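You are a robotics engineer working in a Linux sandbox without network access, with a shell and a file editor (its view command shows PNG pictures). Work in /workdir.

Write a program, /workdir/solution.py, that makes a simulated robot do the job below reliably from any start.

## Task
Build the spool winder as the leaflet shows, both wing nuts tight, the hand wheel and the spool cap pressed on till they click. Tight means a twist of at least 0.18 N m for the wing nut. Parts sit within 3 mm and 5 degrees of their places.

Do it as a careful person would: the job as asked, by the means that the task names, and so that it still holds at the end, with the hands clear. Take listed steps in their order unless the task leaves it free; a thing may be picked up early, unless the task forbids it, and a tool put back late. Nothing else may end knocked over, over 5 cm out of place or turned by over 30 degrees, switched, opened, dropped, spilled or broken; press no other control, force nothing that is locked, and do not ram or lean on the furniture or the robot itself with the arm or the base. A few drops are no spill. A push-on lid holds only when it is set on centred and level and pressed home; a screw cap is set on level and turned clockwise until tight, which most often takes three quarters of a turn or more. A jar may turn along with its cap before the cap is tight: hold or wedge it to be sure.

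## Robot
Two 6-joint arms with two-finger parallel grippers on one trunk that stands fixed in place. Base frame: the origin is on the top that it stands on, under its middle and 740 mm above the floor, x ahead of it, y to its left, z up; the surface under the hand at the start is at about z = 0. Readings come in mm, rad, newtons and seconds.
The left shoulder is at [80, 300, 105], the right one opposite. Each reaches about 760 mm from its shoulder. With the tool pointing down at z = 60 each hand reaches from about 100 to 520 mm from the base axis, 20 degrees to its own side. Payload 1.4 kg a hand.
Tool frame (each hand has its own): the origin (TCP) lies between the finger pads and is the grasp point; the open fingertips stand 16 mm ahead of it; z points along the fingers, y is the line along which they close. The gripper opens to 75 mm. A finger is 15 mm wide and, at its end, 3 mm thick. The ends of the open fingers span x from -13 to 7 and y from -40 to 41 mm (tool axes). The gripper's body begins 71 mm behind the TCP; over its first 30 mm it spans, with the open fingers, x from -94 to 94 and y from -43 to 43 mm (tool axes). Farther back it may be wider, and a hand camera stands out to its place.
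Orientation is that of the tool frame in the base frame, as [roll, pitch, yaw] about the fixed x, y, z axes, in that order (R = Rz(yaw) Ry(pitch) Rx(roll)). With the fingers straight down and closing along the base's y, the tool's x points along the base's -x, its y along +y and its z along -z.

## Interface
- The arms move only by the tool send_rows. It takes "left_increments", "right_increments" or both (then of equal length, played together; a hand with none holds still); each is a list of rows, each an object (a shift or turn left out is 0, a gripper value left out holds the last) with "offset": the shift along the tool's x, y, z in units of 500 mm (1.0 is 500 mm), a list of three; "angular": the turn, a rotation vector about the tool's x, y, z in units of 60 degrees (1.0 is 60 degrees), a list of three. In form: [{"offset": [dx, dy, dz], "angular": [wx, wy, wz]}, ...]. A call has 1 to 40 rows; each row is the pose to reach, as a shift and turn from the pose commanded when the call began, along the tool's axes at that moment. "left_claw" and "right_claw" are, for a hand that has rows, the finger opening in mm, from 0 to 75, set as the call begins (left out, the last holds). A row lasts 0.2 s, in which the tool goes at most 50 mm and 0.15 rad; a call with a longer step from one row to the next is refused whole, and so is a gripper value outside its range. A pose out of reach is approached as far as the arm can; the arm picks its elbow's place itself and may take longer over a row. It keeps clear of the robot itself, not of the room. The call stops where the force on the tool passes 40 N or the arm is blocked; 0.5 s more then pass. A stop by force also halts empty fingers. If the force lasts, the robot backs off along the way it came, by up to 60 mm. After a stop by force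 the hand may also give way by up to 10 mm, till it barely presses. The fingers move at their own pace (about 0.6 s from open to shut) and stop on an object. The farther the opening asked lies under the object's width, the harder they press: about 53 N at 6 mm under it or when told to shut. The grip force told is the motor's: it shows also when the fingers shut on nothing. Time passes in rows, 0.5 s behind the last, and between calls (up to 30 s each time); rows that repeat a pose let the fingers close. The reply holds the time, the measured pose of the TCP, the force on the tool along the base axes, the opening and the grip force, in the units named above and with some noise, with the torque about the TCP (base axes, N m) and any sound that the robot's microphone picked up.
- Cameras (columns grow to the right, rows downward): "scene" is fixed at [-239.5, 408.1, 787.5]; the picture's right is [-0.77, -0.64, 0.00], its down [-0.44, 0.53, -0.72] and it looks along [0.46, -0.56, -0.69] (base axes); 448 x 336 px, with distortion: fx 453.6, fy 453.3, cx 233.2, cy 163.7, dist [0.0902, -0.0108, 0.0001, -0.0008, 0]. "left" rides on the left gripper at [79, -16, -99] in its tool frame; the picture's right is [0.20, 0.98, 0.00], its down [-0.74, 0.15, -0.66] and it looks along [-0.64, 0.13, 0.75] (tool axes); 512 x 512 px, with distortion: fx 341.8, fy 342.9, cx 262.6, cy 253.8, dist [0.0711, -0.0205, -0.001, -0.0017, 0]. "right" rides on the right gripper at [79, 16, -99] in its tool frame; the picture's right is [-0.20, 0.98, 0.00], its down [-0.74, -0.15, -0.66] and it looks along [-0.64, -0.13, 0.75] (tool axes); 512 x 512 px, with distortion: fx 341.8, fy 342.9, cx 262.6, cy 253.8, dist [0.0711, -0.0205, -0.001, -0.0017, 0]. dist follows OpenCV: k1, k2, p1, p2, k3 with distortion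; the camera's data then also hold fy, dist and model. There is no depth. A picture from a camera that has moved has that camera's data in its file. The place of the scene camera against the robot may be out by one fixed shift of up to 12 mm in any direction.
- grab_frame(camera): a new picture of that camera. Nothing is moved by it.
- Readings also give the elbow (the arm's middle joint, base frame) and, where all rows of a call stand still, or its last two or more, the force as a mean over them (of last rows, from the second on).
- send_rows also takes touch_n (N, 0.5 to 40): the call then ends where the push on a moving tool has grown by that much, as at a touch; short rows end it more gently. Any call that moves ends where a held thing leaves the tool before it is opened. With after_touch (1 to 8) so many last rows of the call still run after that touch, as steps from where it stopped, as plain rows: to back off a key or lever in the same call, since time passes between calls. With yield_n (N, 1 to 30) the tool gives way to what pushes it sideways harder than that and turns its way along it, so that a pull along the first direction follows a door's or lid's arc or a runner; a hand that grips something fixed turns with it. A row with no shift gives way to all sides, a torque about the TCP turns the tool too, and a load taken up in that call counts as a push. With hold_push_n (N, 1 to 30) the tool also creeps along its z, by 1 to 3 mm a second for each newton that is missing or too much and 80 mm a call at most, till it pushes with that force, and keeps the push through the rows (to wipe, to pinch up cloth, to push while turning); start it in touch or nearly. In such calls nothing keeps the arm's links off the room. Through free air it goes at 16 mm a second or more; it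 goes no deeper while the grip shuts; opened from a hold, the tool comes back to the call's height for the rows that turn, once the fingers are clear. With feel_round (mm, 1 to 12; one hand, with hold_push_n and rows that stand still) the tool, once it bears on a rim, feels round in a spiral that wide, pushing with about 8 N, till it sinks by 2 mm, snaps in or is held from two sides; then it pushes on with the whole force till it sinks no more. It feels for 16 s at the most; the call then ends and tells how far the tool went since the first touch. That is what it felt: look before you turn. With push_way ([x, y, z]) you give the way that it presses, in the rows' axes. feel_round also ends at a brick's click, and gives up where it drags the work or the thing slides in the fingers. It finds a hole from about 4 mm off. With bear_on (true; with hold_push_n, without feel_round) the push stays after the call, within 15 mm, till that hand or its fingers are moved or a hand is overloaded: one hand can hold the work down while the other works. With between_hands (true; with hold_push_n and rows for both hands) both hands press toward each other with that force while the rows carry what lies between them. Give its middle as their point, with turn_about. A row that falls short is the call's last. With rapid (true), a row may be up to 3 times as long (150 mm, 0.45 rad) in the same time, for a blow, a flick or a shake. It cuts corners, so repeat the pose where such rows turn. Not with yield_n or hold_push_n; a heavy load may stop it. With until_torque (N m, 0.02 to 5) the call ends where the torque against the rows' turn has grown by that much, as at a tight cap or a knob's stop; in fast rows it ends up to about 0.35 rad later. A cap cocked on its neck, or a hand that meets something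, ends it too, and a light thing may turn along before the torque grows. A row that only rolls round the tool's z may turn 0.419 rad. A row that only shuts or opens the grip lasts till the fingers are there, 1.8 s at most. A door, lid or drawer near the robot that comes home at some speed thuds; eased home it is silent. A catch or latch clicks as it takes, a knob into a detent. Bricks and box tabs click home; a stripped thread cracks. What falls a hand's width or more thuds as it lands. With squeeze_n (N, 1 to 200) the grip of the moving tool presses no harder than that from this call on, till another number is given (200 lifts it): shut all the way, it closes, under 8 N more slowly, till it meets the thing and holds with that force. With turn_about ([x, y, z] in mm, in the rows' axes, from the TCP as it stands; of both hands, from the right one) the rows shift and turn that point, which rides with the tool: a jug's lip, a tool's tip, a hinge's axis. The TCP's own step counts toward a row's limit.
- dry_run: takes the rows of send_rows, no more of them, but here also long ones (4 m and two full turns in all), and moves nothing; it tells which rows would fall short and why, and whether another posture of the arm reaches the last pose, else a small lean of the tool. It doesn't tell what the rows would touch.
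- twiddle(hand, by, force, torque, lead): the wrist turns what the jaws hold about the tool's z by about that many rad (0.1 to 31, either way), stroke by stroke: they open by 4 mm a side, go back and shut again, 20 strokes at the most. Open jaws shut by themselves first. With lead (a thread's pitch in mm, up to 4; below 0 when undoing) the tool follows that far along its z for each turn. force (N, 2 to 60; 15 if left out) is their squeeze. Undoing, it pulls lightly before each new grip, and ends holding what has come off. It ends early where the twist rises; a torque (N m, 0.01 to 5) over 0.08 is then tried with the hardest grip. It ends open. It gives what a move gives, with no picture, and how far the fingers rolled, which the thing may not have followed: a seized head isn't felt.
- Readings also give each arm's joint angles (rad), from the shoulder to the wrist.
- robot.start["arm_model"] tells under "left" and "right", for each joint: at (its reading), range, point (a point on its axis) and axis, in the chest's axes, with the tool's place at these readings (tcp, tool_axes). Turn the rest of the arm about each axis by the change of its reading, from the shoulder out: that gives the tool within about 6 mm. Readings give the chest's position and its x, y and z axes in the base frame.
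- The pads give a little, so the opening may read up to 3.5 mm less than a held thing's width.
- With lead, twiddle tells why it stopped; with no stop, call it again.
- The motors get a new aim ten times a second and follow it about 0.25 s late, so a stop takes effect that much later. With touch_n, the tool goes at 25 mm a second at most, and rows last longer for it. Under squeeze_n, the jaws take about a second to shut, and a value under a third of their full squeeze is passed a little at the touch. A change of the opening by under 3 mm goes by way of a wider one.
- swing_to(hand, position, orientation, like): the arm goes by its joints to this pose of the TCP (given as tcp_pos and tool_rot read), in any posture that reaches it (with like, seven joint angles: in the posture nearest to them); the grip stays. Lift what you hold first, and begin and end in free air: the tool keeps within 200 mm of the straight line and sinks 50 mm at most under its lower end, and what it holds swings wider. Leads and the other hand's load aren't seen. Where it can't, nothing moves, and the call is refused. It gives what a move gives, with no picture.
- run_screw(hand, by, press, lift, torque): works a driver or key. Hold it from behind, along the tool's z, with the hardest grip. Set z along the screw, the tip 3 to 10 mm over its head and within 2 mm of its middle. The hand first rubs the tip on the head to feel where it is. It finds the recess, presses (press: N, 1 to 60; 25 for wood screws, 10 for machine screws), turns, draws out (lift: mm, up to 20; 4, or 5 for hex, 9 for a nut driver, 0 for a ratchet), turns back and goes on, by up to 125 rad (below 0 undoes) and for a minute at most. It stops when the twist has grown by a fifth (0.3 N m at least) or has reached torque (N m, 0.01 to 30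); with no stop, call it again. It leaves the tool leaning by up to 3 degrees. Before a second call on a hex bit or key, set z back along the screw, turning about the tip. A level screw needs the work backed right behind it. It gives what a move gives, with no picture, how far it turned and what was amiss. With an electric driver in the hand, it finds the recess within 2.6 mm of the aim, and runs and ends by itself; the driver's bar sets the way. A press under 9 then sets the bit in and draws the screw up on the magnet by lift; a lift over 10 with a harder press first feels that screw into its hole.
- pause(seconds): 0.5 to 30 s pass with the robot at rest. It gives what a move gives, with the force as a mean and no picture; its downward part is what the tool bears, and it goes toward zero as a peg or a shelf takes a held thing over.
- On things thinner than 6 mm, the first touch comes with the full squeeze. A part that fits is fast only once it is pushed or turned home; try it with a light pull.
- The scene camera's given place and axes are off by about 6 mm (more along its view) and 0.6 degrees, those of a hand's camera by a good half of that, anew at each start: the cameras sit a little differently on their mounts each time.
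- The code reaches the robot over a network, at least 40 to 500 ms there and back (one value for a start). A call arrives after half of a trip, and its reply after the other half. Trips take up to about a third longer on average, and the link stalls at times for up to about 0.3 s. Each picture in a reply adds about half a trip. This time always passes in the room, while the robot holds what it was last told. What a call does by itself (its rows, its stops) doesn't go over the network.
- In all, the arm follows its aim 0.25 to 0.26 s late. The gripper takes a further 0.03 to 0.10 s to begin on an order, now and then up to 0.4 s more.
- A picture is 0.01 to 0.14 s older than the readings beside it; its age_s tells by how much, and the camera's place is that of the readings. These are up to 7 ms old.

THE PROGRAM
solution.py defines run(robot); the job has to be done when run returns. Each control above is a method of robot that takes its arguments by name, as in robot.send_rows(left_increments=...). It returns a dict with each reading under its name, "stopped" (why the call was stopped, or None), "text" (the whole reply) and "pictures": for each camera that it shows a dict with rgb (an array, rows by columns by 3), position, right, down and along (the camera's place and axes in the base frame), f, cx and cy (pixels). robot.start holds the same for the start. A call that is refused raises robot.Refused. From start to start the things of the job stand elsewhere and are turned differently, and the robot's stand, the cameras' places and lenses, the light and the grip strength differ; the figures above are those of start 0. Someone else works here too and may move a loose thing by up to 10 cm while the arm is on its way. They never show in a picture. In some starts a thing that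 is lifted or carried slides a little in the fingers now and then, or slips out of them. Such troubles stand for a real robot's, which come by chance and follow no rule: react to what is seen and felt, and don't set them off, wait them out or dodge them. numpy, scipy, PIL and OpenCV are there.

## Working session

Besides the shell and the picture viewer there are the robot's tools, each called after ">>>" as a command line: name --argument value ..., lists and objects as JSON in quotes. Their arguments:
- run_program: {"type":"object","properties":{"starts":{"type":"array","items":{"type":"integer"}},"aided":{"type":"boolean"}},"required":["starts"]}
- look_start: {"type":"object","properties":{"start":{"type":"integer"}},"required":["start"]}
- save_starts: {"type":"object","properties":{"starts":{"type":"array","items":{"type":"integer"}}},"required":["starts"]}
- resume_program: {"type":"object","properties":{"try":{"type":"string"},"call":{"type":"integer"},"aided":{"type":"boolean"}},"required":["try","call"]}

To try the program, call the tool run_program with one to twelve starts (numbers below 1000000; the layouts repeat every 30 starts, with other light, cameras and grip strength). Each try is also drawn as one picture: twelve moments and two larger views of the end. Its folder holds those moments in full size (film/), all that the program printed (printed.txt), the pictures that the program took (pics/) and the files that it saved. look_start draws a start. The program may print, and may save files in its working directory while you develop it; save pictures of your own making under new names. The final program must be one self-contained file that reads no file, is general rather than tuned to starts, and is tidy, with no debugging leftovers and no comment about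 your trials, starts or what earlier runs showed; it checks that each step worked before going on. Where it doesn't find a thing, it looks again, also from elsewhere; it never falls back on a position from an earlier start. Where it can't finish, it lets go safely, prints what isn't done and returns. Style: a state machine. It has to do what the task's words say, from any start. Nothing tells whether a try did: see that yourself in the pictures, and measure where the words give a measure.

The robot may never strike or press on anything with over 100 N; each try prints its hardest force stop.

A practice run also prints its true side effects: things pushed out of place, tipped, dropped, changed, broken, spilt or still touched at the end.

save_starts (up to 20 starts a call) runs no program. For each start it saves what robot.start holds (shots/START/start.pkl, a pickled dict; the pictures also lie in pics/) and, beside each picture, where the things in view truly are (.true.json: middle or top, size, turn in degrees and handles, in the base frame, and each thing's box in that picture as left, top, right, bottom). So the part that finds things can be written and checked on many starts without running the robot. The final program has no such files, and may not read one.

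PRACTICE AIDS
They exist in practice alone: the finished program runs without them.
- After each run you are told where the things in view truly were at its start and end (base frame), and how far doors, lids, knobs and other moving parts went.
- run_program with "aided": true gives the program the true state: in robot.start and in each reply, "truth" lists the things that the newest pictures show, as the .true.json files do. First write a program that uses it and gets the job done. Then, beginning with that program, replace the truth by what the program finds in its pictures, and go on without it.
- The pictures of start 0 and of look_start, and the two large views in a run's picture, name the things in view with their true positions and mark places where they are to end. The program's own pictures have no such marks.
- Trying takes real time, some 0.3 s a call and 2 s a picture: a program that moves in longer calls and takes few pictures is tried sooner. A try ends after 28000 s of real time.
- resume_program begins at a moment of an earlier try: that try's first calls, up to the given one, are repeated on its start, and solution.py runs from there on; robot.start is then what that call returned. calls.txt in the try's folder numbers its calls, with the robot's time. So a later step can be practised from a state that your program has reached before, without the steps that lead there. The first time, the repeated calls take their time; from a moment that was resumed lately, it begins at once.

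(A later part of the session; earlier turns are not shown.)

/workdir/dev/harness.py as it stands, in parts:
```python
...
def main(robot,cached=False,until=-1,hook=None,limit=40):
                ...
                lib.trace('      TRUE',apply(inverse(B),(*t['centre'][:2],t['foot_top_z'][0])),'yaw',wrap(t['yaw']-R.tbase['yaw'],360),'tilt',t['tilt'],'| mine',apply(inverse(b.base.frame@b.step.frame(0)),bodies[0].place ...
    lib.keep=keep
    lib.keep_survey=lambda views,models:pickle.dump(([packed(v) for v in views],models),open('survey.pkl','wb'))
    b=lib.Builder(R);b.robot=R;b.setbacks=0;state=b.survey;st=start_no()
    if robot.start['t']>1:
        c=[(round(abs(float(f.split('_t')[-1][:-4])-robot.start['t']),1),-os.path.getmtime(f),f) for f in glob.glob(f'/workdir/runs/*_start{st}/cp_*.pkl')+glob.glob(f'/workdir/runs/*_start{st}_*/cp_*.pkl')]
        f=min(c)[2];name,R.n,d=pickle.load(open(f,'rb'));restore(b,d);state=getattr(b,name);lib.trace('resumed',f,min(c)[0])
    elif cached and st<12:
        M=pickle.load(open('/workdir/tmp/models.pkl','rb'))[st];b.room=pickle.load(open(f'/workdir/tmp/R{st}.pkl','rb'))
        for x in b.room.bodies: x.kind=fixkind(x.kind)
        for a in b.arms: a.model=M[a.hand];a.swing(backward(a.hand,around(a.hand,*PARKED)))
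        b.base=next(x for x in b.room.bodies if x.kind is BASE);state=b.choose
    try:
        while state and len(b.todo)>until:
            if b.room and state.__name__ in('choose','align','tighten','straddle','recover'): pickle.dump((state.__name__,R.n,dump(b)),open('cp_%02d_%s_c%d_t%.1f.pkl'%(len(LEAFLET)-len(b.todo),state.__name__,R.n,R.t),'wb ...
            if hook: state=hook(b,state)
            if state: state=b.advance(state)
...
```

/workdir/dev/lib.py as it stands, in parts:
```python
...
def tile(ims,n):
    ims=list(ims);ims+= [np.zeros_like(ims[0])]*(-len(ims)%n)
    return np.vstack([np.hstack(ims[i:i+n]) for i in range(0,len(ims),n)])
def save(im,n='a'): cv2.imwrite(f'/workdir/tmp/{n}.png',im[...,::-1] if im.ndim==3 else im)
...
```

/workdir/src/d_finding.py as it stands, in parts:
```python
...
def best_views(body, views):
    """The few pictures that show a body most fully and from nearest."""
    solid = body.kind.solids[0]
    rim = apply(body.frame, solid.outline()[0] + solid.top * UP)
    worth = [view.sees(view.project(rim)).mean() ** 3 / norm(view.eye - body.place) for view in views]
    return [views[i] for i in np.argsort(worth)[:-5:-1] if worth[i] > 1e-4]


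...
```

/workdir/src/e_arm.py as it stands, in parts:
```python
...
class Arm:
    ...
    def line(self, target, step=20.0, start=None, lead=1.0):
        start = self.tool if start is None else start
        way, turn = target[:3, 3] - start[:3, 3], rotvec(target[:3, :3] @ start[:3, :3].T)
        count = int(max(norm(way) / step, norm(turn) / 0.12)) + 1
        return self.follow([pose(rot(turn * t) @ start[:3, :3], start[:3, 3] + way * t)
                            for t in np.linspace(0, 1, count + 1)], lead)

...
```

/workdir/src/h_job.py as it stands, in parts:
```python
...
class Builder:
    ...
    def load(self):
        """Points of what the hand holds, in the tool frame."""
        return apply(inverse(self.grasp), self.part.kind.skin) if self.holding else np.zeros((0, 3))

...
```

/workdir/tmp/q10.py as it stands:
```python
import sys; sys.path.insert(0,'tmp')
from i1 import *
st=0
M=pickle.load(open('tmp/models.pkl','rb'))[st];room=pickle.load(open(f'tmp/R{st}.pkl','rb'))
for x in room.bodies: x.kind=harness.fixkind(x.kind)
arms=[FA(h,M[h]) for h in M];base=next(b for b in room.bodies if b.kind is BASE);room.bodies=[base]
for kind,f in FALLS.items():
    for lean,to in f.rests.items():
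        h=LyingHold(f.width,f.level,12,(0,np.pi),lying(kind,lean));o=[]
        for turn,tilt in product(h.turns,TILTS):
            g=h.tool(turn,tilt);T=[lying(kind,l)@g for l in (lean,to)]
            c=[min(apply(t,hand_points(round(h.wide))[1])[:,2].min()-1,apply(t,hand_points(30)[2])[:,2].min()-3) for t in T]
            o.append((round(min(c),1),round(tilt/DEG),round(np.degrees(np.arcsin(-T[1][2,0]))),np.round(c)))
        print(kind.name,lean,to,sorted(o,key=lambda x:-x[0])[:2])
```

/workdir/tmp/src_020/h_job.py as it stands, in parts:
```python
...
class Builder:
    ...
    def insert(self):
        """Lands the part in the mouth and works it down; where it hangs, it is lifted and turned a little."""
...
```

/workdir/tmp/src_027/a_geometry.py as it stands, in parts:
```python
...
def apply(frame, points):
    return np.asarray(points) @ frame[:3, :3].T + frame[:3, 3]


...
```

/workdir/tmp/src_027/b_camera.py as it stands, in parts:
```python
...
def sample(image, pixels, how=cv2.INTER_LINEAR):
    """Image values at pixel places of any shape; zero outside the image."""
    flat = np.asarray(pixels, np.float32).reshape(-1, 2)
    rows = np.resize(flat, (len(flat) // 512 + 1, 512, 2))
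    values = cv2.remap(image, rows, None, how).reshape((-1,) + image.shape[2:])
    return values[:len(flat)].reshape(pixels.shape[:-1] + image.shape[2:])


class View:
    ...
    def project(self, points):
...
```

```bash
cd /workdir; sed -i 's/np.arcsin(-T\[1\]\[2,0\])/np.arcsin(-T[1][2,0]*.9999)/; s/\[:,2\].min()-1,/[:,2].min()+1.5,/; s/round(min(c),1)/float(round(min(c),1))/' tmp/q10.py; python3 tmp/q10.py | tail -9; grep -n -A14 'lean 90' runs/027_start15/out.txt | grep '==\|found\|VERIFY' | cut -c1-150
```

```text
wing nut 90 8 [(8.3, 46, -36, array([ 8., 13.])), (6.2, -36, 46, array([ 6., 15.]))]
wing nut 123 33 [(-1.7, 46, -44, array([ 8., -2.])), (-5.3, -36, 54, array([ 6., -5.]))]
collar 90 20 [(24.9, -30, 40, array([29., 25.])), (20.8, 40, -30, array([33., 21.]))]
hand wheel 152 58 [(1.4, 46, -48, array([18.,  1.])), (-5.5, -36, 58, array([16., -5.]))]
spool 90 20 [(41.5, 40, -30, array([44., 41.])), (39.8, -30, 40, array([40., 46.]))]
spool cap 90 15 [(13.8, 46, -29, array([14., 23.])), (13.4, -30, 45, array([24., 13.]))]
spool cap 180 93 [(2.6, 46, -41, array([8., 3.])), (1.4, -36, 51, array([6., 1.]))]
guide post 90 0 [(8.9, 46, -44, array([ 9., 14.])), (7.1, -36, 54, array([ 7., 10.]))]
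guide roller 90 15 [(13.0, -30, 45, array([22., 13.])), (12.0, 46, -29, array([12., 22.]))]
117: 222   344 found axle [ 178.55 -291.49    3.9 ] lean 90 moved [-121.99  -66.26   -0.1 ]
118: 223   353 == axle right [ 178.55 -291.49    3.9 ] lean 90 cost 66.4 tilt -30 -30 turn -148 FERRY [ 308.5  -264.72]
120: 228   371 == axle right [ 181.83 -285.98    3.9 ] lean 90 cost 55.3 tilt -30 -30 turn -148 FERRY [ 308.5  -264.72]
125: 248   403 == axle right [ 182.58 -286.56    3.9 ] lean 90 cost 63.5 tilt -30 -30 turn -148 FERRY [ 308.5  -264.72]
130: 268   434 == axle right [ 181.66 -286.47    3.9 ] lean 90 cost 81.1 tilt -30 -30 turn -148 FERRY [ 308.5  -264.72]
136: 307   505 found axle [ 305.55 -263.39    3.9 ] lean 90 moved [-2.95  1.33  0.  ]
137: 308   514 == axle right [ 305.55 -263.39    3.9 ] lean 90 cost 5.2 tilt 46 -44 turn 47 FERRY [ 250. -150.]
140: 334   565 found axle [ 288.1  -234.12    3.9 ] lean 90 moved [-17.45  29.27   0.  ]
141: 335   573 == axle right [ 288.1  -234.12    3.9 ] lean 90 cost 10.0 tilt -36 54 turn 137 FERRY [ 400. -150.]
143: 339   586 == axle right [ 292.11 -232.88    3.9 ] lean 90 cost 10.0 tilt -36 54 turn 137 FERRY [ 400. -150.]
149- 351   615 == axle right [ 400. -150.    0.] lean 0 cost 0.2 tilt 10 10 turn 150 
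```

```bash
cd /workdir; cat > tmp/q11.py <<'E'
import sys; sys.path.insert(0,'dev')
from harness import *
ims=[]
for st in (3,6,9):
    V,M,T=load(st);room=pickle.load(open(f'tmp/R{st}.pkl','rb'));b=next(x for x in room.bodies if x.kind.name=='base')
    v=best_views(b,V)[0];g=np.dstack(np.meshgrid(np.arange(-120,120,.25),np.arange(60,-60,-.25),14.))
    im=sample(v.rgb,v.project(apply(b.frame,g))).copy()
    for x in range(-100,101,20): cv2.putText(im,str(x),((x+120)*4,14),0,.4,(255,0,0));cv2.line(im,((x+120)*4,0),((x+120)*4,480),(255,0,0))
    for y in range(-50,51,10): cv2.putText(im,str(y),(0,(60-y)*4),0,.4,(255,0,0))
    ims.append(im)
save(tile(ims,2))
E
python3 tmp/q11.py
```

```text
(no output)
```

View /workdir/tmp/a.png

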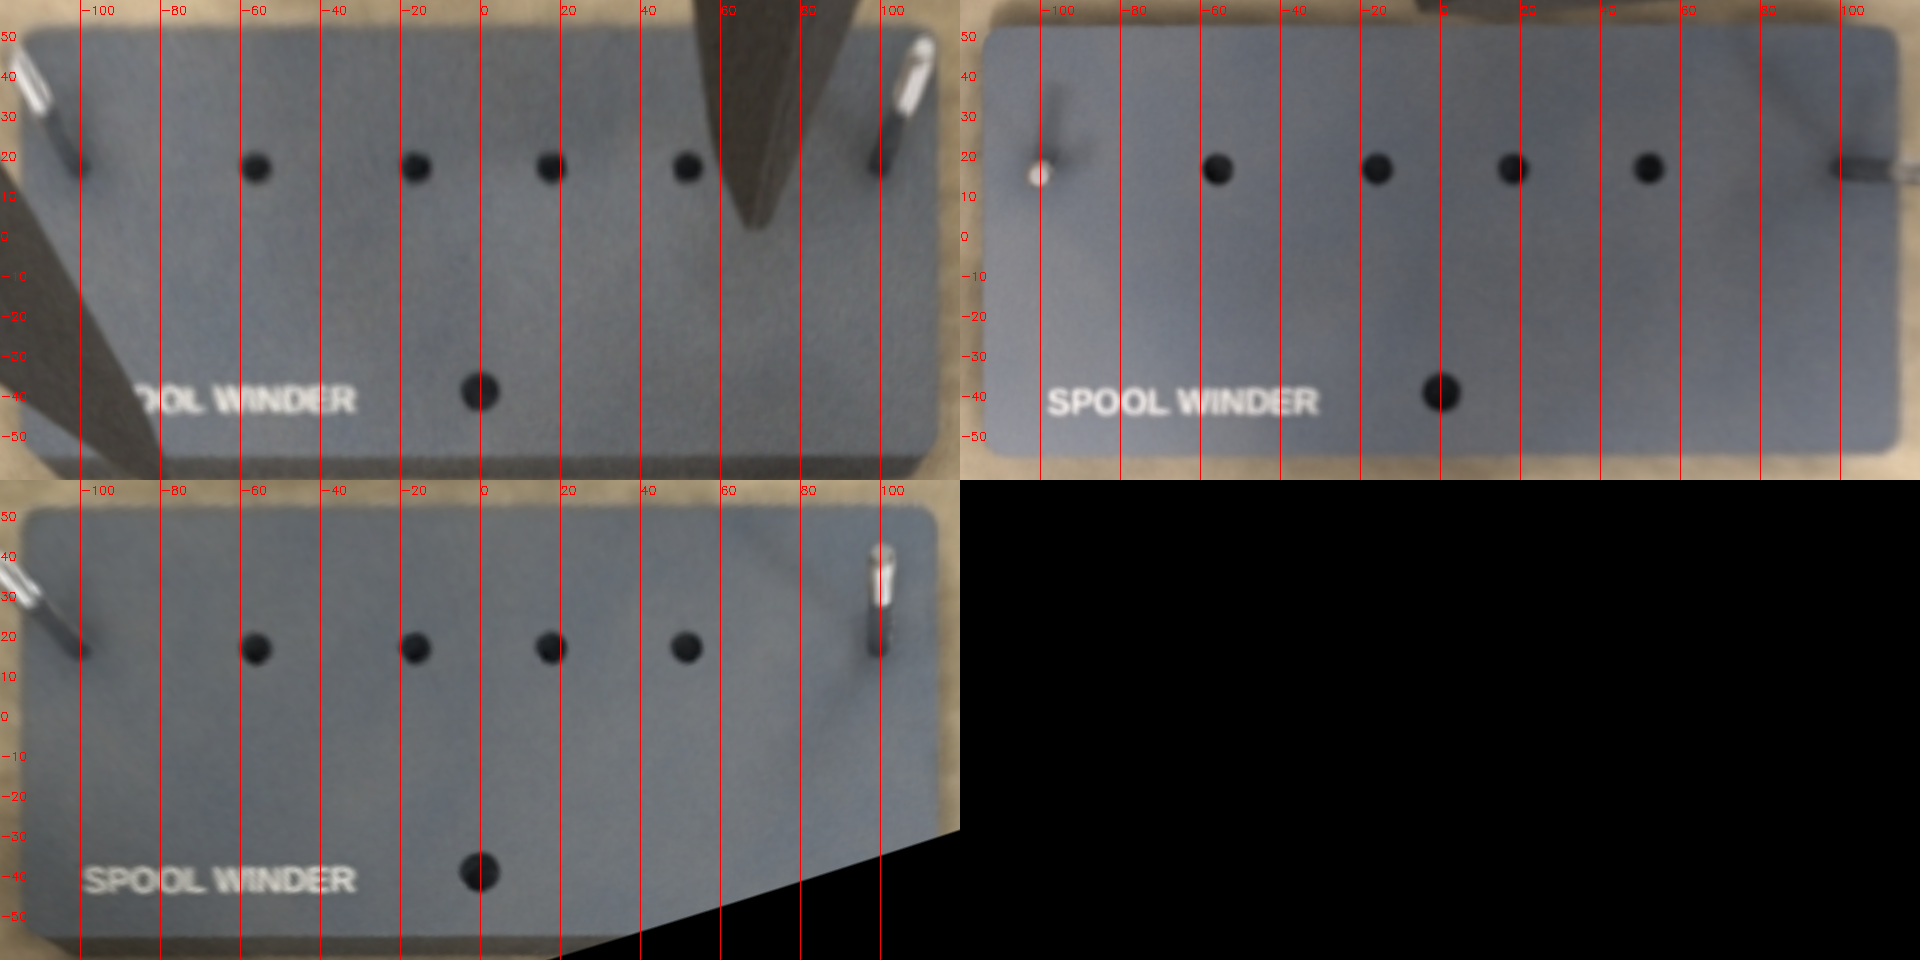

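```bash
cd /workdir && ls && wc -l src/*.py && cat dev/wrapper.py && cat dev/harness.py && cat dev/ed.py && cat dev/sum.sh
```

```text
dev
pics
runs
shots
solution.py
src
start0
tmp
   180 src/a_geometry.py
   298 src/b_camera.py
   313 src/c_shapes.py
   250 src/d_finding.py
   178 src/e_arm.py
   146 src/f_room.py
   225 src/g_plan.py
   631 src/h_job.py
  2221 total
import sys; sys.path.insert(0,'/workdir/dev')
import harness
def hook(b,st):
    if b.setbacks>8: raise SystemExit('setbacks')
    return st
def run(robot): harness.main(robot,cached=True,hook=hook,limit=70)
"""dev wrapper: logs, checkpoints, resume, cached surveys"""
import sys,os,pickle,traceback,time,copy,io,glob
sys.path.insert(0,'/workdir/dev')
import lib
from lib import *
cv2.setNumThreads(1)
Room.foreign=np.zeros(ground_grid(BENCH_AREA).shape[:2],"u1")
KINDS={k.name:k for k in vars(lib).values() if isinstance(k,Kind)}
def fixkind(k): return KINDS.get(k.name,k) if k.name!='base' or len(k.solids)==len(BASE.solids) else k
class Proxy:
    def __init__(s,r): s.r=r;s.n=0;s.start=r.start;s.Refused=r.Refused;s.t=r.start['t'];s.truth=[];s.tbase=None
    def __getattr__(s,k):
        f=getattr(s.r,k)
        def g(**kw):
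            if time.time()>s.end: raise SystemExit('wall limit')
            s.n+=1;o=f(**kw);s.t=o.get('t',s.t)
            if o.get('truth'):
                s.truth=o['truth'];s.tbase=next((t for t in s.truth if t['name']=='winder base'),s.tbase)
            extra=[l for l in o['text'].split('\n') if l and not l.startswith(('t:','left_','right_','chest')) and 'joints allow' not in l] if k not in('grab_frame','dry_run') else []
            if extra or o['stopped']: lib.trace('  !!',k,o['stopped'],extra)
            return o
        return g
def dump(b):
    d=dict(b.__dict__);d.pop('robot',0);del d['troubles'];d['todo']=(len(b.todo),b.todo[0].turns if b.todo else None);d['arm']=b.arm.hand;d['arms']=[{k:v for k,v in a.__dict__.items() if k not in('robot','reply')} for a in b.arms]
    return {k:(('state',v.__name__) if hasattr(v,'__self__') else v) for k,v in d.items()}
def restore(b,d):
    d=dict(d)
    for a,s in zip(b.arms,d.pop('arms')): a.__dict__.update(s)
    if 'holding' not in d: d['holding']=True;d['todo']=(d['todo'],LEAFLET[-d['todo']].turns)
    b.__dict__.update({k:(getattr(b,v[1]) if isinstance(v,tuple) and v and isinstance(v[0],str) and v[0]=='state' else v) for k,v in d.items()})
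    b.todo=list(LEAFLET[len(LEAFLET)-d['todo'][0]:]);b.arm=next(a for a in b.arms if a.hand==d['arm'])
    if b.todo and not b.todo[0].turns: b.todo[0]=replace(b.todo[0],turns=d['todo'][1])
    for x in b.room.bodies+[v for v in d.values() if isinstance(v,Body)]: x.kind=fixkind(x.kind)
def start_no(): return int(os.getcwd().split('start')[-1].split('_')[0])
def packed(view):
    v=copy.copy(view);v.rgb=cv2.imencode('.png',view.rgb)[1];v.clear=cv2.imencode('.png',view.clear)[1];return v
def main(robot,cached=False,until=-1,hook=None,limit=40):
    out=open('out.txt','w',buffering=1);R=Proxy(robot);os.makedirs('k',exist_ok=True);cnt=[0];T0=time.time();R.end=T0+60*limit
    lib.trace=lambda *a:print('%4d %5.0f'%(R.n,R.t),*a,file=out)
    def keep(view,tag,*bodies):
        pickle.dump((packed(view),tag,len(LEAFLET)-len(b.todo),[Body(x.kind,x.frame) for x in bodies],R.n,R.truth),open('k/%03d.pkl'%cnt[0],'wb'));cnt[0]+=1
        if R.tbase and tag in('hand','seat','square','slipped'):
            B=upright(*R.tbase['centre'][:2],0,R.tbase['yaw']*DEG)@b.step.frame(0);kind=CRANK if tag=='square' else b.step.kind
            c=[t for t in R.truth if TN.get(t['name']) is kind]
            if c:
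                t=min(c,key=lambda t:norm(np.array(t['centre'])-(bodies[0].place if bodies else view.tool[:3,3])))
                lib.trace('      TRUE',apply(inverse(B),(*t['centre'][:2],t['foot_top_z'][0])),'yaw',wrap(t['yaw']-R.tbase['yaw'],360),'tilt',t['tilt'],'| mine',apply(inverse(b.base.frame@b.step.frame(0)),bodies[0].place) if bodies else '')
    lib.keep=keep
    lib.keep_survey=lambda views,models:pickle.dump(([packed(v) for v in views],models),open('survey.pkl','wb'))
    b=lib.Builder(R);b.robot=R;b.setbacks=0;state=b.survey;st=start_no()
    if robot.start['t']>1:
        c=[(round(abs(float(f.split('_t')[-1][:-4])-robot.start['t']),1),-os.path.getmtime(f),f) for f in glob.glob(f'/workdir/runs/*_start{st}/cp_*.pkl')+glob.glob(f'/workdir/runs/*_start{st}_*/cp_*.pkl')]
        f=min(c)[2];name,R.n,d=pickle.load(open(f,'rb'));restore(b,d);state=getattr(b,name);lib.trace('resumed',f,min(c)[0])
    elif cached and st<12:
        M=pickle.load(open('/workdir/tmp/models.pkl','rb'))[st];b.room=pickle.load(open(f'/workdir/tmp/R{st}.pkl','rb'))
        for x in b.room.bodies: x.kind=fixkind(x.kind)
        for a in b.arms: a.model=M[a.hand];a.swing(backward(a.hand,around(a.hand,*PARKED)))
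        b.base=next(x for x in b.room.bodies if x.kind is BASE);state=b.choose
    try:
        while state and len(b.todo)>until:
            if b.room and state.__name__ in('choose','align','tighten','straddle','recover'): pickle.dump((state.__name__,R.n,dump(b)),open('cp_%02d_%s_c%d_t%.1f.pkl'%(len(LEAFLET)-len(b.todo),state.__name__,R.n,R.t),'wb'))
            if hook: state=hook(b,state)
            if state: state=b.advance(state)
    except SystemExit as e: lib.trace('ABORT',e)
    except Exception: lib.trace('CRASH',traceback.format_exc())
    lib.trace('END todo',len(b.todo),'cpu %.0f wall %.0f'%(time.process_time(),time.time()-T0));print('left',len(b.todo))
def sub(f,a,b,n=1):
    f=f if f.startswith('/') else '/workdir/src/'+f
    s=open(f).read();assert s.count(a)>=1,(f,a);assert n==0 or s.count(a)==1,('ambiguous',f,a);open(f,'w').write(s.replace(a,b))
for d in $(ls -d runs/$1_start* | sort -t t -k3n); do echo "## $d $(tail -1 $d/out.txt)"; grep 'SETBACK\|CRASH\|Error\|FERRY\|found \|ABORT\|left the tool' $d/out.txt | sed 's/SETBACK//; s/  */ /g' | cut -c1-${2:-110} | head -${3:-14}; done
```

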